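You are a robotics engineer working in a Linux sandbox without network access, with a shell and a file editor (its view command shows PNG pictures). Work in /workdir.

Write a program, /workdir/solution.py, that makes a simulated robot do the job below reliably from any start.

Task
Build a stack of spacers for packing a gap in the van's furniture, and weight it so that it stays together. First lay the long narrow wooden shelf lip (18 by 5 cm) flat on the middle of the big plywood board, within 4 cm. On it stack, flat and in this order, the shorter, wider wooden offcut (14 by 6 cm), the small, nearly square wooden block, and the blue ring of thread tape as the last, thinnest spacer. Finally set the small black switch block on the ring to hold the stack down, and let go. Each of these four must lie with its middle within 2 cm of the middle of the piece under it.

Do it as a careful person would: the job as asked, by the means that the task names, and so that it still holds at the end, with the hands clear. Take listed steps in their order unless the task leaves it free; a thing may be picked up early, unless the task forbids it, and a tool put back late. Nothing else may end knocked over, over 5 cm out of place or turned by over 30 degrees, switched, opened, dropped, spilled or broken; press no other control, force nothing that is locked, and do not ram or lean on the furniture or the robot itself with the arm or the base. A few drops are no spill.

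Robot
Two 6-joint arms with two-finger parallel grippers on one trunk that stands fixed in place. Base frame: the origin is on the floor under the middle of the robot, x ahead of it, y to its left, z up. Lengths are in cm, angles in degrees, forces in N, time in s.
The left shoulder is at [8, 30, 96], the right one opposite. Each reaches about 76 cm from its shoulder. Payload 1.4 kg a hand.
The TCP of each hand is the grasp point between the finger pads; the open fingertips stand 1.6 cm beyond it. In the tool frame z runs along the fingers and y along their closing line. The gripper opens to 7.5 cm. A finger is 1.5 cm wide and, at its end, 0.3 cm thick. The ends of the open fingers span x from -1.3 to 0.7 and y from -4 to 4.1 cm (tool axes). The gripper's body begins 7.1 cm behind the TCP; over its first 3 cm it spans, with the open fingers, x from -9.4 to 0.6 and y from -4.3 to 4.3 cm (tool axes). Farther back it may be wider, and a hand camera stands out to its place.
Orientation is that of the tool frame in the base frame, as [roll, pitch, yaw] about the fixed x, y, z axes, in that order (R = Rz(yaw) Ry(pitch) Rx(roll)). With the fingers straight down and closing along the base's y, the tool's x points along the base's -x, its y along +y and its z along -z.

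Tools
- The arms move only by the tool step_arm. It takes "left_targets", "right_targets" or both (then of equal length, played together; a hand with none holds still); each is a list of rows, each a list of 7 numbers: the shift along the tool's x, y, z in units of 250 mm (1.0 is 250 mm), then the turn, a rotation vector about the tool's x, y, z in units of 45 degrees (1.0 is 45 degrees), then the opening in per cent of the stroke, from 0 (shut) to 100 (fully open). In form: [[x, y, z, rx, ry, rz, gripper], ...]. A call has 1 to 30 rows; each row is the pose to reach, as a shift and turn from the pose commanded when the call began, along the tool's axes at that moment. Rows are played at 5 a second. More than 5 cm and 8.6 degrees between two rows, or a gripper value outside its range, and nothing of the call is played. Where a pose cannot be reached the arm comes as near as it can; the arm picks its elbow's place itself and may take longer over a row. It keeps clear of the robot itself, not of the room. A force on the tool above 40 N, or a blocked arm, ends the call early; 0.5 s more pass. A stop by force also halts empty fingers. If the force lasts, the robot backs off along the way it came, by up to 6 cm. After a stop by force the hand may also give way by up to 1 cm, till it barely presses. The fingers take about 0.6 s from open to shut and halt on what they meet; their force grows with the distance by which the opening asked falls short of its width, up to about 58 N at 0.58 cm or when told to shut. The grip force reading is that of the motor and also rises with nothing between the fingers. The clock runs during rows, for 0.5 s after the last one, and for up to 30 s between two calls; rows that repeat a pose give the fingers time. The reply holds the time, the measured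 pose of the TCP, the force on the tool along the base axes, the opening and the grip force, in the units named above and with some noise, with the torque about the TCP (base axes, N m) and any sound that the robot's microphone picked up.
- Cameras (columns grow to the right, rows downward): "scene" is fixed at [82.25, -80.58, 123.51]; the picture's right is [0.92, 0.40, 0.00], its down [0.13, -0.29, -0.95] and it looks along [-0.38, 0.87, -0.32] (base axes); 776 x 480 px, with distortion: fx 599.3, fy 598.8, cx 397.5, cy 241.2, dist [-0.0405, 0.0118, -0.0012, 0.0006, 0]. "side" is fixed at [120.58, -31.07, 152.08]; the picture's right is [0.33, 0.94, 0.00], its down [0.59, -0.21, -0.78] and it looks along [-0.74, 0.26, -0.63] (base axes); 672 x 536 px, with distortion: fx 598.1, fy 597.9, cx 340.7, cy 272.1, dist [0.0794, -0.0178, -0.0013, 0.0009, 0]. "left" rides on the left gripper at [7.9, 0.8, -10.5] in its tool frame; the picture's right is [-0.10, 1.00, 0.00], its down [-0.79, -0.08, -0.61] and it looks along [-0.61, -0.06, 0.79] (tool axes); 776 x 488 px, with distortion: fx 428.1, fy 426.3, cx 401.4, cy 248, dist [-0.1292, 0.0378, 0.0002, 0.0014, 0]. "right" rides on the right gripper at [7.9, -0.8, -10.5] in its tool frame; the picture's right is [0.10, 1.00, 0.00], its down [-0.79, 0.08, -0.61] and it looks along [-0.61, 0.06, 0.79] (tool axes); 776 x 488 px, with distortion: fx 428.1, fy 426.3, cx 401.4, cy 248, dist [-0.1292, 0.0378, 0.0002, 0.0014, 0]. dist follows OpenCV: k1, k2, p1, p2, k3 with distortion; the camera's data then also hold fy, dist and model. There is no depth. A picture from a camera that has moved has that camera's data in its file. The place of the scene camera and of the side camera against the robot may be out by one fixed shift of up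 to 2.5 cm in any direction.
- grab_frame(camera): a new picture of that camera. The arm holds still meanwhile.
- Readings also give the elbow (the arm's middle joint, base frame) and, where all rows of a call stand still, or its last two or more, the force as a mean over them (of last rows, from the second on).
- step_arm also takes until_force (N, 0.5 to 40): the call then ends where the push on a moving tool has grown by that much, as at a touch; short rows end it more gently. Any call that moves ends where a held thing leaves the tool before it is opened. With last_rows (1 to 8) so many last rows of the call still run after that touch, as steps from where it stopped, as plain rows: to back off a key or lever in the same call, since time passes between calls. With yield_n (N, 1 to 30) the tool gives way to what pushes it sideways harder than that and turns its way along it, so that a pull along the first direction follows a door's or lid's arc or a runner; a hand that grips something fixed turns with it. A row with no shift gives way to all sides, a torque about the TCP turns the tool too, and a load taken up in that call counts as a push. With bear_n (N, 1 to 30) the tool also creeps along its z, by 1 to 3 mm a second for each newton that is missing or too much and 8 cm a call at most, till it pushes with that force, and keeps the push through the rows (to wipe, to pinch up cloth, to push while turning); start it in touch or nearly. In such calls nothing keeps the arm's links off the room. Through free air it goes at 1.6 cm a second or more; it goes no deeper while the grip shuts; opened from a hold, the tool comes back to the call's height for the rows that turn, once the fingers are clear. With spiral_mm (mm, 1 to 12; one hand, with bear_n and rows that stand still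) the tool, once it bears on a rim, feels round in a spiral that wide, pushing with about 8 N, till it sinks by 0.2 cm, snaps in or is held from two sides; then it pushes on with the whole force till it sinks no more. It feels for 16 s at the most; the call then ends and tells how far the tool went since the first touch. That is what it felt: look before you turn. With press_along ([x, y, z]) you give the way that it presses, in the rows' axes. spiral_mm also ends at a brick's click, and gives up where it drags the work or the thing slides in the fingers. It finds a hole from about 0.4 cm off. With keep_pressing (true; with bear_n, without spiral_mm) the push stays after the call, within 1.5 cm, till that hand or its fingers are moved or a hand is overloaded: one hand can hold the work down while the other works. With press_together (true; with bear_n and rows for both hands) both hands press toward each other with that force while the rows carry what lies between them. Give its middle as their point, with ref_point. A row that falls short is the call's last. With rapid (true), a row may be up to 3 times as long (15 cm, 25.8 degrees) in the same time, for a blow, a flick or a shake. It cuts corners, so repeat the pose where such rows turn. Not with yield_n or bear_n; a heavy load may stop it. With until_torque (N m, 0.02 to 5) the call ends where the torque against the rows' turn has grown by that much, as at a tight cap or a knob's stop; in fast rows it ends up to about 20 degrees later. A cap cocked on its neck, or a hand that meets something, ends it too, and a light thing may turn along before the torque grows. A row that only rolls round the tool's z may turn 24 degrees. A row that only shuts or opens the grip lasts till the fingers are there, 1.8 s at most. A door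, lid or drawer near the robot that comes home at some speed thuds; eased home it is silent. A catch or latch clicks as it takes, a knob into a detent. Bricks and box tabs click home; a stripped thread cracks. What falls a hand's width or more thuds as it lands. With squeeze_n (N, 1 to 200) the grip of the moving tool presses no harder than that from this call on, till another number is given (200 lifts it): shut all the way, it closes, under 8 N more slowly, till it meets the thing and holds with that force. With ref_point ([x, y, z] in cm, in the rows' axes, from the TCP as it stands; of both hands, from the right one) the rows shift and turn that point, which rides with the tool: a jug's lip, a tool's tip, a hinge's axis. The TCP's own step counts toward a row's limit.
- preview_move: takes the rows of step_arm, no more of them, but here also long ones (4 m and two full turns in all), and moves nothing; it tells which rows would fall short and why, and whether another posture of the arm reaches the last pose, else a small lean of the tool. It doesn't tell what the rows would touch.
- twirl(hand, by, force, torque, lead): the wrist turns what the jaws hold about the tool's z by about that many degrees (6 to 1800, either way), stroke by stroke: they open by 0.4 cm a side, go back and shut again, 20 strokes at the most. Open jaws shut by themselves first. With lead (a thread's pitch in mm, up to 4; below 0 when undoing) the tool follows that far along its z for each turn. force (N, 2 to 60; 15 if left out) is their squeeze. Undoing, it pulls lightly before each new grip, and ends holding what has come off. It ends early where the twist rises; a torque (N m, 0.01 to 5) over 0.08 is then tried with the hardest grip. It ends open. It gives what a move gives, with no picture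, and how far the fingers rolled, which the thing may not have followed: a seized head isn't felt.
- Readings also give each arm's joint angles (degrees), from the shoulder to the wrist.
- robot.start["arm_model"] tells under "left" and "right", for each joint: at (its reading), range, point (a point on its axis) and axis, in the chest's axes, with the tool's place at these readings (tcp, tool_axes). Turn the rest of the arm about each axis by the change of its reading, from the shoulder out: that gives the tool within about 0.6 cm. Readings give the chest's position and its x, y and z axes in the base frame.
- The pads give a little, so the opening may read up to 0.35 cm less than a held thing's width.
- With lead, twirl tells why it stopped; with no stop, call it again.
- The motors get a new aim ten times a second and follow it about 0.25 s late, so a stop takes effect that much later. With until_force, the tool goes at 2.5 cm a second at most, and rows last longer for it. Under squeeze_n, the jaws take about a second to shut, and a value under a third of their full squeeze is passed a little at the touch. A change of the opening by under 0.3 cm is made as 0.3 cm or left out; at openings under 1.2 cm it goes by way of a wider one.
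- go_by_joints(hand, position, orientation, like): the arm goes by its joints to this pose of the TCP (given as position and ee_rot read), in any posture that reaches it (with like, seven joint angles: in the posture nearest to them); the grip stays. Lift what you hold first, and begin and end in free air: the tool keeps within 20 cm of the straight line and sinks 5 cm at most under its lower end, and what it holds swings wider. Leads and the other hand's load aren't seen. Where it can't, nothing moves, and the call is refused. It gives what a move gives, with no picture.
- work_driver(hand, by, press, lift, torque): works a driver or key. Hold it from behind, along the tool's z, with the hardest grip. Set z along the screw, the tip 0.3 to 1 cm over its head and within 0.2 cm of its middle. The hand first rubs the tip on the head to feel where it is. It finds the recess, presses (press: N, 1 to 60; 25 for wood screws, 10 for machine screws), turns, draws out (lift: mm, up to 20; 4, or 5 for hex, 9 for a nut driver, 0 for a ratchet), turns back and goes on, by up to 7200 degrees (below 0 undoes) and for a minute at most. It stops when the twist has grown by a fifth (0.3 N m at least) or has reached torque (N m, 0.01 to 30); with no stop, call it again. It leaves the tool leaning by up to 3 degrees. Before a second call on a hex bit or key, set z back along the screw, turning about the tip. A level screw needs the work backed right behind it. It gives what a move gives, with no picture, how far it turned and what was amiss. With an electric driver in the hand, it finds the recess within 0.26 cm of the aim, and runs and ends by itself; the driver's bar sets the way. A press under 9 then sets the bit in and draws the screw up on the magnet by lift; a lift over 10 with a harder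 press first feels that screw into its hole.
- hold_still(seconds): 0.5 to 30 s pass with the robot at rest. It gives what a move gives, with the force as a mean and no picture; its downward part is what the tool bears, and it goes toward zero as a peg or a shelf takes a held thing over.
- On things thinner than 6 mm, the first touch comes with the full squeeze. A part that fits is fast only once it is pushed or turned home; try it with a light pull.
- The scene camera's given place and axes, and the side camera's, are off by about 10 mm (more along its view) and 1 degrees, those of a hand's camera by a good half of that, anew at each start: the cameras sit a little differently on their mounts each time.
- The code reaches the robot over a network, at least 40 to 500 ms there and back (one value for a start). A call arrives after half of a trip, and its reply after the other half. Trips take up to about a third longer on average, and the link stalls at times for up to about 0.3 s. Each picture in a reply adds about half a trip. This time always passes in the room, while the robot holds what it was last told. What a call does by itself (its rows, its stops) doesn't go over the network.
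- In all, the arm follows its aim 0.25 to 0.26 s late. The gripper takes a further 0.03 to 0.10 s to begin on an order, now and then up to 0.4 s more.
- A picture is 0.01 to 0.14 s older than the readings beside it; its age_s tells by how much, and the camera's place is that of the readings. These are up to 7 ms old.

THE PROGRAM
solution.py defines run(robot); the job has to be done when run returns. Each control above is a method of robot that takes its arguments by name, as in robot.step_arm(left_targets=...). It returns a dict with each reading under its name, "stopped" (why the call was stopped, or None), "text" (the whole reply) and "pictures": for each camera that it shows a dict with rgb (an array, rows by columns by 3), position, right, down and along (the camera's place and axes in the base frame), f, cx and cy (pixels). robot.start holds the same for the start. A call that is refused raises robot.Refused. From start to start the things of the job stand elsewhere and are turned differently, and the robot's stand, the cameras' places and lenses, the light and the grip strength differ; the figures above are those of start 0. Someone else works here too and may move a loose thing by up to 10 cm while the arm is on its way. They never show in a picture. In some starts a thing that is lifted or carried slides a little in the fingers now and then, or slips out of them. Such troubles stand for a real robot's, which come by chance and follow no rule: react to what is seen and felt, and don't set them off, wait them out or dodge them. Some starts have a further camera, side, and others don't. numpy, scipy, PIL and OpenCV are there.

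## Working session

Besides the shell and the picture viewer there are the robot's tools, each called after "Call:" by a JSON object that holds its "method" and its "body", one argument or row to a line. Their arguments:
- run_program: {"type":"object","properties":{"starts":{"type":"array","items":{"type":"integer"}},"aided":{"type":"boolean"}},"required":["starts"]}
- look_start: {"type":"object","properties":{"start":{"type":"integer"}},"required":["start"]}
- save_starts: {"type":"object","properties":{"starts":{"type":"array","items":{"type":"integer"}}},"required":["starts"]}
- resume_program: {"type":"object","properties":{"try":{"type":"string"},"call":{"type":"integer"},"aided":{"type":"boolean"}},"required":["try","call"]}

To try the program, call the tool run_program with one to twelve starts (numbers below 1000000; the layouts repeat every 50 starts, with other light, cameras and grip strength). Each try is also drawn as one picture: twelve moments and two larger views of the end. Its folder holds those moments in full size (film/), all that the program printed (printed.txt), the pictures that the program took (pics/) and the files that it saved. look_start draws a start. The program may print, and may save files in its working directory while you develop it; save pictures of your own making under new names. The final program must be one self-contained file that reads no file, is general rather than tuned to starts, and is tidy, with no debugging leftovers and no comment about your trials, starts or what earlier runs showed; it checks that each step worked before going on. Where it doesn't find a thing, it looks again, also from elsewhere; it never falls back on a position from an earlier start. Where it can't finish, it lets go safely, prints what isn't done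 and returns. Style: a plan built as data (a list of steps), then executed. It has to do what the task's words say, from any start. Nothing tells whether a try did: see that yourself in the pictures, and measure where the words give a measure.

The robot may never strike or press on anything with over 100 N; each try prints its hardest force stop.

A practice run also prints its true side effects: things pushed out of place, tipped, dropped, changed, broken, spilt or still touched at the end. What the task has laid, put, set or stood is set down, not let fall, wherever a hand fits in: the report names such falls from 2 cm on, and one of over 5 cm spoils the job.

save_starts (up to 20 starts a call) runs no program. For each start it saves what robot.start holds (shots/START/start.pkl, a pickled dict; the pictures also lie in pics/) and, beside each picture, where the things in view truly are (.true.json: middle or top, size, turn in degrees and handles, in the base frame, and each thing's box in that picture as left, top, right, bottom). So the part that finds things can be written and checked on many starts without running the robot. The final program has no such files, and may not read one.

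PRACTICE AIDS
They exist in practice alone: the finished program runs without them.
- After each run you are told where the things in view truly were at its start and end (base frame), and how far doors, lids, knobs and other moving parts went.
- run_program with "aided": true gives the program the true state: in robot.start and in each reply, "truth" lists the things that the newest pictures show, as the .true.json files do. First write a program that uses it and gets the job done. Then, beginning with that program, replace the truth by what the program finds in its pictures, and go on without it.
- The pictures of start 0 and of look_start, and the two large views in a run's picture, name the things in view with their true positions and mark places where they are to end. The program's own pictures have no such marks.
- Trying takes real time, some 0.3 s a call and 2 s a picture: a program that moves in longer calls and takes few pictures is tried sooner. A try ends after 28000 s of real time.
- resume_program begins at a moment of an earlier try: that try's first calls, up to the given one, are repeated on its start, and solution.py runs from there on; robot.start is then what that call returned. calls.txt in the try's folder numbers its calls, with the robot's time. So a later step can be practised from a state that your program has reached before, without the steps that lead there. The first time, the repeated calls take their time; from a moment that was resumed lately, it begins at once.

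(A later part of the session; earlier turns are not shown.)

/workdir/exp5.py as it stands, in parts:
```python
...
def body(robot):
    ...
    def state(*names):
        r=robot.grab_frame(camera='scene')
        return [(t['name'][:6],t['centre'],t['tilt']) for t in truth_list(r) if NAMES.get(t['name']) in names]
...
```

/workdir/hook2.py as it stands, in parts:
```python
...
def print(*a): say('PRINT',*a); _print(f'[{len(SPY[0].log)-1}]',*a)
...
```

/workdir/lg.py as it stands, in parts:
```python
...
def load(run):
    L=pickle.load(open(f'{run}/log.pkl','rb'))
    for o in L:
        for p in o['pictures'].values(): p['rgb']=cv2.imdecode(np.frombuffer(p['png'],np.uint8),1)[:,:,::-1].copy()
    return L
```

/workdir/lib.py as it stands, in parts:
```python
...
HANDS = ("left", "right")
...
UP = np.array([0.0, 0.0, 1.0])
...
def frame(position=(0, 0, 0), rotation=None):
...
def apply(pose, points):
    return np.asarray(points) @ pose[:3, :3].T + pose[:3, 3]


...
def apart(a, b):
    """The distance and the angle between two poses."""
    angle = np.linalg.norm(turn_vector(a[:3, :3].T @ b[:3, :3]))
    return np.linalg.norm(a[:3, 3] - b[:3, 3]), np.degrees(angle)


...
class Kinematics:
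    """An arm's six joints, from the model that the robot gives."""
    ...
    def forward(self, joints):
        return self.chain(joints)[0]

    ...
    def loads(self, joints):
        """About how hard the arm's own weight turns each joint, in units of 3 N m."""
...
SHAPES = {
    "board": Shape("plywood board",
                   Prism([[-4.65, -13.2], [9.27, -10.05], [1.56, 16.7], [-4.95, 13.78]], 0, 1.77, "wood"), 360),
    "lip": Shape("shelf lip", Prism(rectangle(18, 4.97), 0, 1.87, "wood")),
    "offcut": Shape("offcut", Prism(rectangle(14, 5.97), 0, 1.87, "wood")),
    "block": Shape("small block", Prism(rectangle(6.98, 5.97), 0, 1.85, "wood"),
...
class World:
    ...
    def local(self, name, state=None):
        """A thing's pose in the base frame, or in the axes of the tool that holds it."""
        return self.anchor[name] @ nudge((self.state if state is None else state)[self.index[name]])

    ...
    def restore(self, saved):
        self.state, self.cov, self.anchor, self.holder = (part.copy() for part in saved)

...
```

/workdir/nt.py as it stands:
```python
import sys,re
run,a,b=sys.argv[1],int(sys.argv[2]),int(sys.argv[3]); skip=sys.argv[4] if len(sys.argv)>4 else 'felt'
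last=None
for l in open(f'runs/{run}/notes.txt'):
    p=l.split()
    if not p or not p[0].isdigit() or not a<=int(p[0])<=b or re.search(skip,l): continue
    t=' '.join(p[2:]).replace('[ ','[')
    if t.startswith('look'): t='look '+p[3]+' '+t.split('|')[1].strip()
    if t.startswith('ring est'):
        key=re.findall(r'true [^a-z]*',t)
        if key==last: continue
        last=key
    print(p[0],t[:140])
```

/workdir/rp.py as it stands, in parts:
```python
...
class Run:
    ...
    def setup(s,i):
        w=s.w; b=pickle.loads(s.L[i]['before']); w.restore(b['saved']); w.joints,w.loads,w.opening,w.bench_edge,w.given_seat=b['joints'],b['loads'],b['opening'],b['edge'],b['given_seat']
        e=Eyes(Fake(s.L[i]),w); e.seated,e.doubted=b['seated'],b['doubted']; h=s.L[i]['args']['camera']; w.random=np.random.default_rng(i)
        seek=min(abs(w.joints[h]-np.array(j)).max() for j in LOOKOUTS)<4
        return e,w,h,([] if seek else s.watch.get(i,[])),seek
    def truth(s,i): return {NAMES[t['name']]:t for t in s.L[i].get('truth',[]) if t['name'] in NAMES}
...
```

View /workdir/v/b.png

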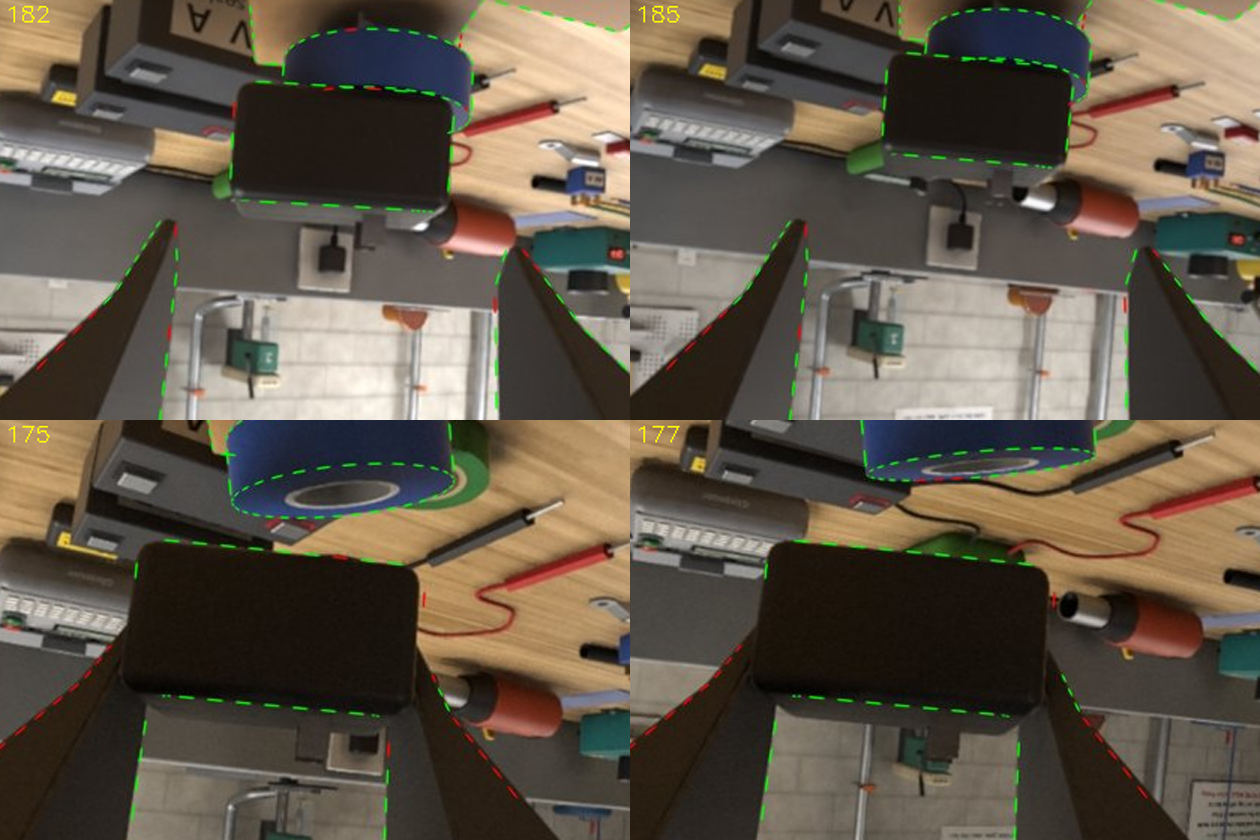

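View /workdir/v/a.png

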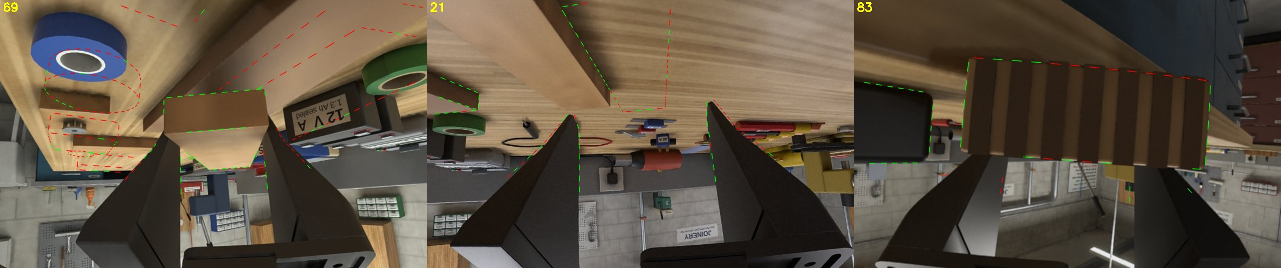

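```bash
cd /workdir; cat > j13.py <<'E'
from rp import *
R=Run(sys.argv[1]); 
for i in range(int(sys.argv[2]),int(sys.argv[3])):
    if R.L[i]['call']!='grab_frame': continue
    e,w,h,watch,seek=R.setup(i+1) if R.L[i+1]['call']=='grab_frame' else (None,)*5
    b=pickle.loads(R.L[i+1]['before']); w=R.w; w.restore(b['saved']); T=R.truth(i); h=R.L[i]['args']['camera']
    E={n:(apply(w.local(n),SHAPES[n].body.high/2*UP)-T[n]['centre'])[:2] for n in w.anchor if n in T and not w.holder[n]}
    print(i,h[0],' '.join(f'{n[:3]}{v[0]:.1f},{v[1]:.1f}' for n,v in E.items()),'|',w.state[w.index[h]][3:6].round(1),np.degrees(w.state[w.index[h]][9:12]).round(1),w.state[w.index[h]][12:15].round(1),np.degrees(w.state[w.index[h]][15:18]).round(1))
E
OMP_NUM_THREADS=1 python3 j13.py 022_start20 1 100; grep -E "^(9|14|19|2[0-9]|3[0-9]|4[0-9]|51) .* look" runs/022_start20/notes.txt | cut -c1-150
```

```text
3 l  | [0. 0. 0.] [0. 0. 0.] [ 0.1 -0.1  0.3] [0.  0.  0.2]
6 r  | [0. 0. 0.] [0. 0. 0.] [0. 0. 0.] [0. 0. 0.]
9 l lip0.2,-4.8 rin0.7,-5.4 | [ 1.  -0.2 -0.3] [ 0.  0. -0.] [ 0.1 -0.1  0.3] [0.  0.  0.2]
14 r lip0.3,-1.0 rin0.1,-0.8 boa0.1,-0.9 off-0.1,-0.9 blo0.0,-0.8 | [-0.4  0.3 -0.3] [ 0.  -0.1 -0. ] [ 0.2  0.1 -0.3] [ 0.   0.  -0.1]
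19 l lip0.3,-0.0 rin0.2,0.1 boa0.2,0.1 off0.1,0.1 blo0.2,0.1 | [ 7.3  1.9 -0.6] [ 0.   0.2 -0.1] [ 0.1 -0.1  0.3] [-0.   0.   0.2]
22 l lip0.4,0.3 rin0.2,0.1 boa0.3,0.1 off0.2,0.1 blo0.2,0.1 | [ 7.2  2.  -0.5] [ 0.1  0.2 -0.1] [ 0.1 -0.1  0.3] [-0.   0.   0.3]
37 l rin0.1,0.2 boa0.1,0.0 off-0.0,0.0 blo0.0,0.1 lip0.3,0.2 swi0.2,0.2 | [ 7.4  1.8 -0.9] [ 0.1  0.1 -0. ] [ 0.1 -0.2  0.4] [-0.1 -0.   0.2]
40 l rin0.1,0.2 boa0.2,0.0 off-0.0,0.0 blo0.0,0.1 lip0.3,0.2 swi0.2,0.2 | [ 7.4  1.8 -1. ] [ 0.1  0.2 -0. ] [ 0.1 -0.2  0.4] [-0.  -0.   0.1]
51 l rin0.1,0.2 boa0.2,0.0 off-0.0,0.0 blo0.1,0.1 swi0.2,0.2 lip0.2,0.2 | [ 7.4  1.7 -1. ] [ 0.2  0.1 -0. ] [ 0.1 -0.2  0.4] [-0.  -0.   0.2]
54 l rin0.2,0.1 boa0.2,0.0 off0.1,-0.0 blo0.1,0.1 swi0.2,0.1 lip0.2,0.2 | [ 7.3  1.8 -0.9] [ 0.3  0.3 -0.1] [ 0.1 -0.1  0.4] [ 0.1 -0.1  0. ]
57 l rin0.1,0.1 boa0.2,0.0 off0.1,-0.0 blo0.1,0.0 swi0.2,0.1 lip0.2,0.2 | [ 7.3  1.8 -0.8] [ 0.4  0.3 -0.1] [ 0.1 -0.1  0.3] [ 0.1 -0.1  0.1]
60 l rin0.2,0.1 boa0.2,0.0 off0.1,-0.0 blo0.1,0.0 swi0.2,0.1 lip0.2,0.1 | [ 7.3  1.8 -0.8] [ 0.4  0.3 -0.1] [ 0.1 -0.1  0.3] [ 0.1 -0.1  0.1]
65 l rin0.2,0.1 boa0.2,0.0 off0.2,-0.0 blo0.2,0.0 swi0.2,0.1 | [ 7.2  1.8 -0.8] [ 0.4  0.3 -0.1] [ 0.1 -0.1  0.3] [ 0.1 -0.1  0. ]
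69 l rin0.2,0.1 boa0.2,0.0 off0.2,-0.0 blo0.2,0.0 swi0.2,0.1 | [ 7.2  1.8 -0.8] [ 0.4  0.3 -0.1] [ 0.1 -0.1  0.3] [ 0.1 -0.1  0. ]
74 r rin0.2,0.1 boa0.2,0.0 off0.1,-0.0 blo0.2,0.0 swi0.2,0.1 | [-0.8  0.2 -0.6] [-0.  0.  0.] [-0.2 -0.  -0.3] [-0.  -0.   0.1]
81 l rin0.2,0.1 boa-0.1,0.0 off0.1,1.1 blo0.1,0.0 swi0.2,0.1 | [ 7.2  1.8 -0.9] [ 0.4  0.4 -0.1] [ 0.1 -0.1  0.3] [ 0.1 -0.1  0. ]
84 l rin0.2,0.0 boa0.3,-0.1 off0.1,-0.1 blo0.2,-0.0 swi0.2,0.0 | [ 7.1  1.8 -0.7] [ 0.5  0.3 -0.1] [ 0.1 -0.1  0.3] [ 0.1 -0.1  0. ]
87 l rin0.2,0.0 boa0.4,-0.1 off0.3,-0.0 blo0.3,-0.0 swi0.2,0.0 | [ 7.1  1.8 -0.6] [ 0.6  0.3 -0.1] [ 0.1 -0.1  0.3] [ 0.1 -0.1  0. ]
90 l rin0.3,0.0 boa0.4,-0.1 off0.4,-0.0 blo0.3,-0.0 swi0.2,-0.0 | [ 7.   1.8 -0.5] [ 0.6  0.2 -0.1] [ 0.1 -0.1  0.3] [ 0.1 -0.1 -0. ]
93 l rin0.3,-0.0 boa0.4,-0.1 off0.4,0.1 blo0.4,-0.0 swi0.3,-0.0 | [ 7.   1.8 -0.4] [ 0.6  0.2 -0.1] [ 0.1 -0.1  0.3] [ 0.1 -0.1 -0. ]
96 l rin0.3,-0.0 boa0.4,-0.1 off0.5,0.1 blo0.4,-0.1 swi0.3,-0.0 | [ 7.   1.8 -0.4] [ 0.7  0.2 -0.1] [ 0.1 -0.1  0.3] [ 0.1 -0.1 -0. ]
98 l rin0.3,-0.0 boa0.4,-0.1 off0.5,0.1 blo0.4,-0.1 swi0.3,-0.0 lip0.4,-0.1 | [ 7.   1.8 -0.4] [ 0.7  0.2 -0.1] [ 0.1 -0.1  0.3] [ 0.1 -0.1 -0. ]
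9 17s look l  lip0.94/28 rin0.71/8 |  
14 38s look r * lip1.00/24 rin0.82/11 boa1.00/40 off1.00/25 blo1.00/18 |  
19 59s look l  lip0.96/69 | lip=66/69 
22 65s look l  lip0.96/70 | lip=62/70 N67/70 
37 99s look l  rin1.00/8 boa1.00/47 off1.00/19 blo1.00/21 lip1.00/28 swi1.00/8 |  
40 112s look l  boa0.82/7 lip0.98/63 | lip=61/63 
51 138s look l  rin0.96/9 boa1.00/48 off1.00/20 blo1.00/21 swi1.00/8 lip1.00/29 |  
```

```bash
cd /workdir; cat > j14.py <<'E'
from rp import *
A=[]
for d in sorted(glob.glob('runs/02[012]_*')):
    L=pickle.load(open(d+'/log.pkl','rb')); K={h:Kinematics(L[0],h) for h in HANDS}
    for i,r in enumerate(L):
        if r['call']!='grab_frame': continue
        h=r['args']['camera']; b=pickle.loads(r['before']); p=r['pictures'][h]
        g=frame(p['position'],np.column_stack([p['right'],p['down'],p['along']]))
        e=apart(g,K[h].forward(b['joints'][h])@b['given_seat'][h]); A.append(e)
        if e[0]>0.15 or e[1]>0.4: print(d[5:],i,np.round(e,2),p.get('age_s'))
print(np.percentile(A,[50,90,99],axis=0))
L=pickle.load(open('runs/022_start20/log.pkl','rb')); print(L[69]['pictures']['left'].get('age_s'),[k for k in L[69]])
for i in (66,67,68,70): print(i,L[i]['call'],len(L[i]['args'].get('left_targets',[])),L[i]['time'],L[i]['left_position'],L[i]['left_joint angles'],L[i]['left_ft_force'])
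print([(t['name'][:5],t['centre'],t['tilt']) for t in L[69]['truth'][:3]]); print([(t['name'][:5],t['centre'],t['tilt']) for t in L[81]['truth'][:3]])
E
OMP_NUM_THREADS=1 python3 j14.py;  python3 nt.py 022_start20 65 86 | cut -c1-150
```

```text
020_start1 14 [0.3  0.23] 0.044
020_start1 23 [0.17 0.22] 0.038
020_start1 76 [0.16 0.06] 0.029
020_start1 79 [0.15 0.11] 0.046
020_start1 81 [0.15 0.08] 0.034
020_start1 83 [0.16 0.04] 0.042
020_start1 87 [0.16 0.05] 0.027
020_start1 91 [0.19 0.11] 0.047
020_start1 94 [0.19 0.12] 0.03
020_start1 96 [0.17 0.11] 0.028
020_start1 101 [0.21 0.13] 0.041
020_start1 137 [0.18 0.05] 0.045
020_start1 141 [0.17 0.03] 0.043
020_start1 144 [0.16 0.02] 0.037
020_start1 148 [0.16 0.04] 0.022
020_start1 152 [0.15 0.07] 0.036
020_start3 9 [0.16 0.16] 0.11
020_start3 14 [0.28 0.17] 0.091
020_start3 76 [0.26 0.11] 0.104
020_start3 82 [0.16 0.06] 0.121
020_start3 90 [0.24 0.18] 0.106
020_start3 93 [0.22 0.09] 0.122
020_start3 95 [0.23 0.14] 0.116
020_start3 100 [0.25 0.11] 0.124
020_start3 104 [0.16 0.1 ] 0.093
020_start3 110 [0.16 0.07] 0.096
020_start3 115 [0.16 0.12] 0.095
020_start3 117 [0.16 0.11] 0.091
020_start3 192 [0.22 0.17] 0.107
020_start3 194 [0.18 0.05] 0.091
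020_start3 197 [0.2  0.13] 0.113
020_start3 202 [0.22 0.06] 0.1
020_start3 208 [0.16 0.09] 0.114
020_start4 15 [0.16 0.11] 0.03
020_start4 109 [0.18 0.1 ] 0.03
020_start4 112 [0.19 0.13] 0.035
020_start4 114 [0.17 0.07] 0.022
020_start4 132 [0.18 0.1 ] 0.028
020_start4 135 [0.19 0.08] 0.028
020_start4 141 [0.19 0.17] 0.022
020_start4 162 [0.15 0.11] 0.031
020_start4 165 [0.19 0.1 ] 0.05
020_start4 168 [0.16 0.07] 0.036
020_start4 173 [0.16 0.1 ] 0.052
020_start5 9 [0.16 0.14] 0.032
020_start5 14 [0.27 0.1 ] 0.038
020_start5 76 [0.16 0.09] 0.04
020_start5 86 [0.21 0.05] 0.028
020_start5 89 [0.18 0.05] 0.046
020_start5 91 [0.22 0.12] 0.047
020_start5 96 [0.19 0.06] 0.04
020_start5 129 [0.15 0.07] 0.043
020_start5 236 [0.15 0.04] 0.034
020_start5 240 [0.15 0.11] 0.045
020_start5 250 [0.15 0.07] 0.029
020_start5 291 [0.16 0.08] 0.04
020_start5 294 [0.16 0.07] 0.022
020_start5 301 [0.17 0.09] 0.024
020_start5 315 [0.16 0.08] 0.036
020_start6 9 [0.17 0.09] 0.042
020_start6 14 [0.23 0.12] 0.021
020_start6 24 [0.24 0.1 ] 0.037
020_start6 34 [0.18 0.11] 0.035
020_start6 44 [0.19 0.1 ] 0.046
020_start6 49 [0.16 0.06] 0.052
020_start6 71 [0.22 0.1 ] 0.045
020_start6 82 [0.21 0.13] 0.049
020_start6 92 [0.2  0.09] 0.036
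020_start6 153 [0.18 0.07] 0.03
020_start6 155 [0.17 0.1 ] 0.03
020_start7 9 [0.15 0.19] 0.072
020_start7 14 [0.18 0.22] 0.09
020_start7 133 [0.15 0.11] 0.092
020_start7 205 [0.15 0.14] 0.096
020_start7 212 [0.16 0.1 ] 0.09
020_start7 218 [0.15 0.08] 0.074
020_start9 14 [0.27 0.13] 0.052
020_start9 36 [0.15 0.06] 0.018
020_start9 48 [0.21 0.03] 0.041
020_start9 56 [0.16 0.04] 0.047
020_start9 142 [0.27 0.16] 0.023
020_start9 151 [0.15 0.12] 0.041
020_start9 160 [0.17 0.14] 0.044
020_start9 202 [0.16 0.04] 0.038
021_start10 54 [0.16 0.12] 0.043
021_start10 56 [0.21 0.25] 0.027
021_start10 59 [0.16 0.12] 0.048
021_start10 64 [0.16 0.08] 0.022
021_start11 14 [0.25 0.1 ] 0.044
021_start11 117 [0.15 0.17] 0.04
021_start11 123 [0.16 0.09] 0.033
021_start12 9 [0.15 0.11] 0.042
021_start12 14 [0.21 0.09] 0.031
021_start13 14 [0.18 0.11] 0.042
021_start13 91 [0.15 0.05] 0.025
021_start13 101 [0.15 0.09] 0.035
021_start13 116 [0.2  0.08] 0.046
021_start13 119 [0.19 0.06] 0.02
021_start13 122 [0.17 0.08] 0.047
021_start13 125 [0.17 0.08] 0.038
021_start13 130 [0.19 0.05] 0.031
021_start13 136 [0.16 0.07] 0.025
021_start13 140 [0.16 0.08] 0.032
021_start13 150 [0.18 0.12] 0.048
021_start13 153 [0.16 0.13] 0.029
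021_start13 160 [0.15 0.07] 0.037
021_start13 164 [0.16 0.09] 0.042
021_start13 173 [0.16 0.1 ] 0.043
021_start14 14 [0.19 0.22] 0.019
021_start15 15 [0.15 0.07] 0.038
021_start16 102 [0.18 0.1 ] 0.016
021_start16 105 [0.17 0.14] 0.038
021_start16 108 [0.16 0.13] 0.036
021_start16 113 [0.18 0.14] 0.039
021_start6 9 [0.16 0.09] 0.053
021_start6 14 [0.25 0.12] 0.052
021_start6 24 [0.23 0.07] 0.048
021_start6 34 [0.19 0.09] 0.038
021_start6 44 [0.18 0.07] 0.025
021_start6 73 [0.2  0.09] 0.045
021_start6 134 [0.16 0.09] 0.038
021_start6 138 [0.15 0.04] 0.024
021_start6 142 [0.16 0.15] 0.039
022_start17 14 [0.24 0.17] 0.023
022_start17 80 [0.22 0.39] 0.025
022_start17 114 [0.15 0.04] 0.045
022_start17 124 [0.2  0.08] 0.021
022_start17 127 [0.2  0.06] 0.024
022_start17 129 [0.18 0.08] 0.023
022_start17 134 [0.18 0.07] 0.033
022_start17 157 [0.17 0.08] 0.029
022_start17 167 [0.16 0.1 ] 0.026
022_start17 174 [0.16 0.1 ] 0.021
022_start17 177 [0.16 0.1 ] 0.016
022_start17 181 [0.17 0.09] 0.026
022_start17 202 [0.16 0.07] 0.032
022_start18 15 [0.25 0.14] 0.104
022_start18 73 [0.16 0.03] 0.107
022_start18 76 [0.19 0.12] 0.101
022_start18 78 [0.19 0.08] 0.095
022_start18 82 [0.18 0.03] 0.099
022_start18 86 [0.24 0.07] 0.085
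022_start18 89 [0.23 0.15] 0.087
022_start18 92 [0.24 0.01] 0.092
022_start18 97 [0.25 0.1 ] 0.104
022_start18 101 [0.17 0.07] 0.087
022_start18 104 [0.16 0.05] 0.117
022_start18 109 [0.17 0.08] 0.115
022_start18 116 [0.17 0.04] 0.101
022_start18 119 [0.19 0.05] 0.087
022_start18 122 [0.18 0.07] 0.105
022_start18 127 [0.19 0.06] 0.094
022_start18 136 [0.16 0.06] 0.099
022_start18 140 [0.17 0.04] 0.103
022_start18 158 [0.16 0.09] 0.116
022_start18 161 [0.16 0.11] 0.096
022_start18 167 [0.15 0.04] 0.085
022_start18 169 [0.15 0.13] 0.104
022_start19 9 [0.15 0.12] 0.055
022_start19 61 [0.16 0.11] 0.048
022_start19 82 [0.17 0.05] 0.046
022_start19 85 [0.16 0.1 ] 0.044
022_start19 88 [0.19 0.06] 0.053
022_start19 90 [0.16 0.1 ] 0.034
022_start19 92 [0.16 0.13] 0.045
022_start19 96 [0.15 0.1 ] 0.039
022_start19 99 [0.26 0.15] 0.049
022_start19 102 [0.23 0.14] 0.028
022_start19 105 [0.23 0.09] 0.03
022_start19 110 [0.24 0.14] 0.045
022_start19 117 [0.16 0.07] 0.039
022_start19 121 [0.16 0.1 ] 0.025
022_start19 125 [0.18 0.12] 0.029
022_start19 128 [0.18 0.08] 0.053
022_start19 130 [0.19 0.1 ] 0.048
022_start19 133 [0.2  0.13] 0.024
022_start19 135 [0.17 0.13] 0.045
022_start19 140 [0.17 0.09] 0.026
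022_start19 144 [0.17 0.06] 0.05
022_start19 150 [0.15 0.1 ] 0.024
022_start19 154 [0.18 0.11] 0.028
022_start19 157 [0.16 0.02] 0.037
022_start19 172 [0.16 0.09] 0.045
022_start19 175 [0.16 0.12] 0.024
022_start19 178 [0.19 0.11] 0.05
022_start19 182 [0.16 0.1 ] 0.03
022_start19 185 [0.16 0.08] 0.031
022_start19 196 [0.16 0.08] 0.039
022_start19 200 [0.18 0.12] 0.038
022_start19 202 [0.16 0.08] 0.053
022_start19 204 [0.18 0.09] 0.028
022_start19 208 [0.2  0.11] 0.038
022_start20 69 [0.44 0.45] 0.028
022_start20 74 [0.15 0.09] 0.035
022_start20 81 [0.2  0.09] 0.023
022_start20 93 [0.26 0.4 ] 0.02
022_start20 121 [0.17 0.09] 0.03
022_start20 124 [0.16 0.05] 0.019
022_start20 127 [0.16 0.08] 0.044
022_start20 130 [0.2  0.04] 0.045
022_start20 132 [0.16 0.07] 0.03
022_start20 136 [0.15 0.04] 0.04
022_start20 145 [0.15 0.04] 0.023
022_start20 153 [0.17 0.05] 0.026
022_start21 15 [0.17 0.1 ] 0.034
022_start21 100 [0.16 0.04] 0.038
022_start21 103 [0.18 0.07] 0.047
022_start21 106 [0.19 0.04] 0.024
022_start21 111 [0.21 0.1 ] 0.033
022_start21 126 [0.19 0.15] 0.049
022_start22 86 [0.2  0.09] 0.019
022_start22 89 [0.17 0.1 ] 0.033
022_start22 92 [0.2  0.06] 0.03
022_start22 97 [0.19 0.06] 0.016
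022_start22 147 [0.19 0.08] 0.028
022_start22 165 [0.16 0.09] 0.037
022_start22 187 [0.15 0.06] 0.021
022_start23 78 [0.15 0.09] 0.028
022_start23 95 [0.16 0.1 ] 0.045
022_start23 98 [0.16 0.1 ] 0.042
022_start23 102 [0.16 0.11] 0.044
022_start23 152 [0.2  0.14] 0.047
022_start23 155 [0.19 0.08] 0.029
022_start23 158 [0.18 0.11] 0.045
022_start23 163 [0.16 0.08] 0.023
022_start24 14 [0.27 0.07] 0.118
022_start24 31 [0.25 0.07] 0.092
022_start24 166 [0.24 0.07] 0.105
022_start25 15 [0.29 0.18] 0.043
022_start25 43 [0.17 0.2 ] 0.04
022_start25 56 [0.16 0.04] 0.044
022_start25 61 [0.16 0.09] 0.051
022_start25 75 [0.16 0.1 ] 0.033
022_start25 93 [0.16 0.15] 0.028
022_start25 96 [0.17 0.07] 0.021
022_start25 108 [0.15 0.07] 0.031
022_start25 110 [0.16 0.07] 0.036
022_start25 112 [0.15 0.07] 0.05
022_start25 149 [0.16 0.08] 0.04
022_start25 152 [0.18 0.06] 0.034
022_start25 154 [0.22 0.09] 0.025
022_start25 159 [0.18 0.07] 0.042
022_start25 166 [0.2  0.07] 0.033
022_start25 173 [0.16 0.04] 0.05
022_start26 14 [0.18 0.13] 0.038
022_start26 148 [0.16 0.1 ] 0.032
022_start26 151 [0.15 0.13] 0.049
[[0.09 0.08]
 [0.16 0.14]
 [0.24 0.22]]
0.028 ['stopped', 'text', 'taken', 'truth', 'pictures', 'call', 'args', 'before']
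66 step_arm 3 165.1 [52.21, 37.27, 99.43] [-17.4, 30.5, 0.0, 66.3, 64.3, 52.5, -67.1] [0.4, -1.0, -2.2]
67 step_arm 27 171.3 [59.2, 3.66, 100.17] [22.4, 51.3, 0.0, 34.1, 52.9, 70.1, -22.9] [-8.2, 4.6, -3.9]
68 step_arm 2 172.4 [58.66, 3.7, 97.04] [22.5, 48.5, 0.0, 45.7, 45.8, 69.7, -22.7] [14.8, -5.1, 2.0]
70 step_arm 3 175.1 [59.1, 3.5, 97.27] [22.5, 48.8, 0.0, 45.2, 44.9, 69.7, -22.7] [14.7, -5.5, 2.4]
[('shelf', [64.2, -1.3, 96.2], 2), ('plywo', [65.7, -1.8, 90.9], 0), ('bambo', [60.0, -28.2, 90.9], 0)]
[('shelf', [63.7, -1.1, 94.3], 0), ('plywo', [65.7, -1.8, 90.9], 0), ('bambo', [60.0, -28.2, 90.9], 0)]
65 look l lip=25/25
69 look l lip=25/25 blo=9/27 N15/28 boa=10/37 N15/43 off=3/14 N4/14 rin=13/34 N14/33 swi=2/7 N3/14 DOUBT ['board']
69 PRINT Trouble: the plywood board is no longer where it was
74 look r boa=25/26
81 look l lip=25/26 off=5/16 N12/15 boa=22/40 N34/41
81 seen lip [-0.11 0.24 1.36] lean 1.6 true [63.7 -1.1] 93.3 tilt 0
84 look l lip=25/26 boa=21/35 N35/40 off=2/13 N10/10
84 seen lip [-0.76 0.19 0.13] lean 0.2 true [63.4 -1.3] 91.8 tilt 0
```

```bash
cd /workdir && wc -l src/* && cat src/a_geometry.py src/b_shapes.py
```

```text
  177 src/a_geometry.py
  165 src/b_shapes.py
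  124 src/c_picture.py
  325 src/d_world.py
  105 src/e_finding.py
  101 src/f_arm.py
  102 src/g_room.py
  189 src/h_plan.py
  436 src/i_work.py
 1724 total
"""Stacks four spacers on the plywood board and weights them with the switch block.

The hand cameras fit edge models of the things and of the fingers. One filter keeps the
things' poses together with each arm's own errors, so the fingers are steered by where
they really are. Lengths are in cm; angles are in degrees unless they are rotation vectors.
"""
from contextlib import contextmanager
from dataclasses import dataclass, replace
from functools import partial
from itertools import product

import cv2
import numpy as np

HANDS = ("left", "right")
SIDE = {"left": 1, "right": -1}
OTHER = {"left": "right", "right": "left"}
BENCH_Z = 90.0
UP = np.array([0.0, 0.0, 1.0])


# ---------------------------------------------------------------- geometry

def turn(vector):
    return cv2.Rodrigues(np.asarray(vector, float))[0]


def turn_vector(rotation):
    skew = (rotation - rotation.T)[[2, 0, 1], [1, 2, 0]] / 2
    sine, cosine = np.linalg.norm(skew), (np.trace(rotation) - 1) / 2
    if cosine < -0.9:
        return cv2.Rodrigues(np.ascontiguousarray(rotation))[0].ravel()
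    return skew * (np.arctan2(sine, cosine) / sine if sine > 1e-12 else 1.0)


def frame(position=(0, 0, 0), rotation=None):
    pose = np.eye(4)
    pose[:3, 3] = position
    if rotation is not None:
        left, _, right = np.linalg.svd(rotation)
        pose[:3, :3] = left @ right
    return pose


def nudge(six):
    """The frame of a shift and a rotation vector."""
    pose = np.eye(4)
    pose[:3, 3], pose[:3, :3] = six[:3], turn(six[3:])
    return pose


def inverse(pose):
    back = np.eye(4)
    back[:3, :3] = pose[:3, :3].T
    back[:3, 3] = -back[:3, :3] @ pose[:3, 3]
    return back


def apply(pose, points):
    return np.asarray(points) @ pose[:3, :3].T + pose[:3, 3]


def shifted(pose, by):
    return frame(by) @ pose


def flat(x, y, z, yaw):
    return nudge([x, y, z, 0, 0, np.radians(yaw)])


def yaw_of(pose):
    return bearing(pose[:, 0])


def lean_of(pose):
    return np.degrees(np.arccos(np.clip(pose[2, 2], -1, 1)))


def wrap(angle, period=360):
    return (angle + period / 2) % period - period / 2


def ahead(heading):
    return np.array([np.cos(np.radians(heading)), np.sin(np.radians(heading)), 0.0])


def bearing(vector):
    return np.degrees(np.arctan2(vector[1], vector[0]))


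def tool_frame(position, heading, tilt):
    """Jaws level, fingers tilted from straight down toward the heading, camera behind them."""
    sine, cosine = np.sin(np.radians(tilt)), np.cos(np.radians(tilt))
    x, z = -cosine * ahead(heading) - sine * UP, sine * ahead(heading) - cosine * UP
    return frame(position, np.column_stack([x, np.cross(z, x), z]))


def apart(a, b):
    """The distance and the angle between two poses."""
    angle = np.linalg.norm(turn_vector(a[:3, :3].T @ b[:3, :3]))
    return np.linalg.norm(a[:3, 3] - b[:3, 3]), np.degrees(angle)


def between(a, b, share):
    pose = a @ nudge(np.r_[0, 0, 0, share * turn_vector(a[:3, :3].T @ b[:3, :3])])
    pose[:3, 3] = a[:3, 3] + share * (b[:3, 3] - a[:3, 3])
    return pose


def read_pose(reply, hand):
    roll, pitch, yaw = np.radians(reply[hand + "_ee_rot"])
    return frame(reply[hand + "_position"], turn([0, 0, yaw]) @ turn([0, pitch, 0]) @ turn([roll, 0, 0]))


class Kinematics:
    """An arm's six joints, from the model that the robot gives."""

    def __init__(self, start, hand):
        model, chest = start["arm_model"][hand], np.array(start["chest position"])
        self.used = np.linalg.norm(model["axis"], axis=1) > 0.5
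        self.at, self.range, self.points, axes = (
            np.array(model[key], float)[self.used] for key in ("at", "range", "point", "axis"))
        self.points += chest
        self.axes = axes / np.linalg.norm(axes, axis=1)[:, None]
        self.tool = frame(chest + model["tcp"], np.array(model["tool_axes"]).T)

    def chain(self, joints):
        """The tool's pose, a point on each joint's axis, and the axes."""
        pose, points, axes = np.eye(4), np.empty((6, 3)), np.empty((6, 3))
        for i, angle in enumerate(np.radians(joints - self.at)):
            points[i], axes[i] = apply(pose, self.points[i]), pose[:3, :3] @ self.axes[i]
            link = np.eye(4)
            link[:3, :3] = turn(self.axes[i] * angle)
            link[:3, 3] = self.points[i] - link[:3, :3] @ self.points[i]
            pose = pose @ link
        return pose @ self.tool, points, axes

    def forward(self, joints):
        return self.chain(joints)[0]

    def solve(self, goal, seed, margin=1.0):
        """The joints that reach the goal, or None."""
        joints, last = np.array(seed, float), np.inf
        for count in range(40):
            pose, points, axes = self.chain(joints)
            error = np.r_[goal[:3, 3] - pose[:3, 3], 20 * turn_vector(goal[:3, :3] @ pose[:3, :3].T)]
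            size = np.linalg.norm(error)
            if size < 0.005:
                return joints
            if count > 8 and size > 0.97 * last:
                break
            slope = np.vstack([np.cross(axes, pose[:3, 3] - points).T, 20 * axes.T])
            step = np.degrees(np.linalg.solve(slope.T @ slope + min(size, 2) * np.eye(6), slope.T @ error))
            step *= min(1, 30 / abs(step).max())
            joints = np.clip(joints + step, self.range[:, 0] + margin, self.range[:, 1] - margin)
            last = size
        return None

    def sample(self, path, cm, degrees=None):
        """A path of joint readings, cut into steps of the tool no longer than these."""
        samples = [path[0]]
        for a, b in zip(path, path[1:]):
            distance, angle = apart(self.forward(a), self.forward(b))
            if distance > cm or angle > (degrees or 2.2 * cm):
                count = int(max(distance / cm, angle / (degrees or 2.2 * cm))) + 1
                samples += self.sample(list(np.linspace(a, b, count + 1)), cm, degrees)[1:]
            else:
                samples.append(b)
        return samples

    def loads(self, joints):
        """About how hard the arm's own weight turns each joint, in units of 3 N m."""
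        pose, points, axes = self.chain(joints)
        masses = [(2, 0.9, points[2]), (3, 0.7, points[3]), (4, 0.4, points[4]),
                  (6, 1.0, apply(pose, [-4, 0, -11]))]
        return np.array([sum(mass * np.cross(place - points[i], -UP) @ axes[i]
                             for last, mass, place in masses if i < last) for i in range(6)]) / 30


# ---------------------------------------------------------------- shapes

def rectangle(length, width):
    return np.array([[1, 1], [-1, 1], [-1, -1], [1, -1]]) * [length / 2, width / 2]


def circle(diameter, corners):
    angles = np.arange(corners) * 2 * np.pi / corners
    return np.c_[np.cos(angles), np.sin(angles)] * diameter / 2 * (1 + np.pi ** 2 / (3 * corners ** 2))


def centroid(outline):
    moments = cv2.moments(outline.astype(np.float32))
    return np.array([moments["m10"], moments["m01"]]) / moments["m00"]


def dotted(line, step):
    """Points along a line of corners, no more than step apart."""
    line = np.array(line, float)
    return np.vstack([np.linspace(a, b, int(np.linalg.norm(b - a) / step) + 1, endpoint=False)
                      for a, b in zip(line, line[1:])] + [line[-1]])


# Which way the log colour changes from outside an edge to inside it.
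TONES = {"wood": (1, -1.55, 0.55), "blue": (-1, 0, 1), "black": (-1, -1, -1), "steel": (-1, 0, 1),
         "lit": (1, 1, 1), "shaded": (0, -1, -1), "any": (0, 0, 0)}


class Prism:
    """An upright prism over a convex outline, in its thing's own axes."""

    def __init__(self, outline, low, high, tone):
        self.outline, self.low, self.high, self.tone = np.array(outline, float), low, high, tone
        along = np.roll(self.outline, -1, axis=0) - self.outline
        outward = np.c_[along[:, 1], -along[:, 0], np.zeros(len(along))]
        outward /= np.linalg.norm(outward, axis=1)[:, None]
        self.normals = np.vstack([outward, UP, -UP])
        self.offsets = np.r_[(outward[:, :2] * self.outline).sum(axis=1), high, -low]

    def corners(self):
        return np.array([[x, y, z] for z in (self.low, self.high) for x, y in self.outline])

    def distance(self, points):
        """Roughly how far the points lie outside; below zero inside."""
        beyond = points @ self.normals.T - self.offsets
        side, level = beyond[..., :-2].max(axis=-1), beyond[..., -2:].max(axis=-1)
        return np.hypot(np.maximum(side, 0), np.maximum(level, 0)) + np.minimum(np.maximum(side, level), 0)

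    def hides(self, points, eye, rim):
        room = self.offsets + rim - points @ self.normals.T
        rate = (eye - points) @ self.normals.T
        share = room / np.where(abs(rate) < 1e-9, 1e-9, rate)
        return np.where(rate < 0, share, 0).max(axis=1).clip(0) < np.where(rate >= 0, share, 1).min(axis=1)

    def edges(self, eye):
        """The edges in sight, each as its two ends, a way into its face, and its tone."""
        facing = self.normals @ eye > self.offsets
        sides, top, bottom = facing[:-2], facing[-2], facing[-1]
        wall = "shaded" if self.tone == "wood" else self.tone
        crease = {"wood": "lit", "blue": "any"}.get(self.tone)
        found = []
        for i, a in enumerate(self.outline):
            b = self.outline[(i + 1) % len(sides)]
            for z, cap, down, tone in ((self.high, top, -UP, self.tone), (self.low, bottom, UP, wall)):
                if cap and sides[i]:
                    found.append((np.r_[a, z], np.r_[b, z], -self.normals[i], crease))
                elif cap:
                    found.append((np.r_[a, z], np.r_[b, z], -self.normals[i], tone))
                elif sides[i]:
                    found.append((np.r_[a, z], np.r_[b, z], down, wall))
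            if sides[i] != sides[i - 1]:
                inward = (b if sides[i] else self.outline[i - 1]) - a
                found.append((np.r_[a, self.low], np.r_[a, self.high], np.r_[inward, 0], wall))
        return [edge for edge in found if edge[3]]


class RoundedBox(Prism):
    """A dark, glossy box with rounded edges."""

    def __init__(self, length, width, height, radius, tone):
        super().__init__(rectangle(length, width), 0, height, tone)
        self.radius = radius
        self.core = Prism(rectangle(length - 2 * radius, width - 2 * radius), radius, height - radius, tone)

    def hides(self, points, eye, rim):
        return self.core.hides(points, eye, rim + 0.6 * self.radius)

    def edges(self, eye):
        found = []
        for a, b, _, tone in self.core.edges(eye):
            out = np.cross(b - a, eye - a)
            out *= np.sign(out @ (a - self.high / 2 * UP)) * self.radius / np.linalg.norm(out)
            found.append((a + out, b + out, -out, tone))
        # Seen at a low angle the top shines, and its near rim shows better than its far one.
        if 0.08 < (eye[2] - self.high) / np.linalg.norm(eye[:2]) < 0.4:
            rim = self.core.corners()[4:]
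            for a, b, normal in zip(rim, np.roll(rim, -1, axis=0), self.normals):
                if normal @ eye > 0.6 * np.linalg.norm(eye):
                    out = self.radius * (0.6 * normal + 0.8 * UP)
                    found.append((a + out, b + out, -UP, self.tone))
        return found


@dataclass
class Shape:
    title: str
    body: Prism
    period: float = 180          # the turn after which it looks the same; 0 if round
    fittings: tuple = ()
    pins: float = 0              # how far thin parts stand out of its top
    squeeze: float = 58

    @property
    def parts(self):
        return [self.body, *self.fittings]

    @property
    def top(self):
        return max(part.high for part in self.parts)

    @property
    def bulk(self):
        return Prism(self.body.outline, 0, self.top + self.pins, self.body.tone)

    @property
    def rim(self):
        """Points round its underside."""
        return dotted([[x, y, 0] for x, y in [*self.body.outline, self.body.outline[0]]], 1.0)

    def span(self, direction):
        return float(np.ptp(self.body.outline @ direction[:2]))


SHAPES = {
    "board": Shape("plywood board",
                   Prism([[-4.65, -13.2], [9.27, -10.05], [1.56, 16.7], [-4.95, 13.78]], 0, 1.77, "wood"), 360),
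    "lip": Shape("shelf lip", Prism(rectangle(18, 4.97), 0, 1.87, "wood")),
    "offcut": Shape("offcut", Prism(rectangle(14, 5.97), 0, 1.87, "wood")),
    "block": Shape("small block", Prism(rectangle(6.98, 5.97), 0, 1.85, "wood"),
                   fittings=(Prism(circle(2.36, 16), 2.73, 2.84, "steel"),)),
    "ring": Shape("tape ring", Prism(circle(5.39, 32), 0, 1.49, "blue"), 0, squeeze=15),
    "switch": Shape("switch block", RoundedBox(5.48, 3.98, 2.97, 0.35, "black"), pins=1.1, squeeze=25),
}

# One open finger in the tool's axes, y counted from its pad: the two outlines that the
# hand's camera sees, and the rest of its bulk.
FINGER_BACK = np.array([[0.57, 0, 1.39], [-0.68, 0, 1.3], [-2.93, 0, -1.71]])
FINGER_FRONT = np.array([[0.53, 0.32, 1.39], [0.97, 0.51, -1.85], [1.28, 1.13, -4.21]])
FINGER_ROOT = np.array([[0.6, 2.5, -5.2], [0.6, 2.5, -7.0], [0.6, 0, -7.0], [-7.0, 0, -6.8]])
FINGER_BULK = np.vstack([dotted(line, 0.6) for line in (
    [[0.5, 0, 1.6], [0.97, 0, -1.85], [1.28, 0, -4.2], [0.6, 0, -7]],
    [[0.5, 0.32, 1.6], *FINGER_FRONT[1:], *FINGER_ROOT[:2]],
    [[-0.7, 0, 1.5], FINGER_BACK[2], FINGER_ROOT[3]],
    [[-0.7, 0.32, 1.5], [-2.9, 0.6, -1.7], [-5, 2.5, -7]])])
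# Balls round the gripper's body, its camera and the wrist: x, y, z and radius.
HAND_BULK = np.array([[x, y, -8.5, 2.0] for x in (-7.9, -5.5, -3, -0.8) for y in (-4.5, -1.5, 1.5, 4.5)]
                     + [[8.57, 0.8, -11.37, 2.45], [5.5, 0.4, -11.5, 2.3], [0, 0, -12.5, 3.8],
                        [0, 0, -16.6, 4.8], [0, 0, -22, 4.8]])
FULL_OPENING = 7.5


def finger_points(points, opening, side):
    return (points + [0, opening / 2, 0]) * [1, side, 1]
```

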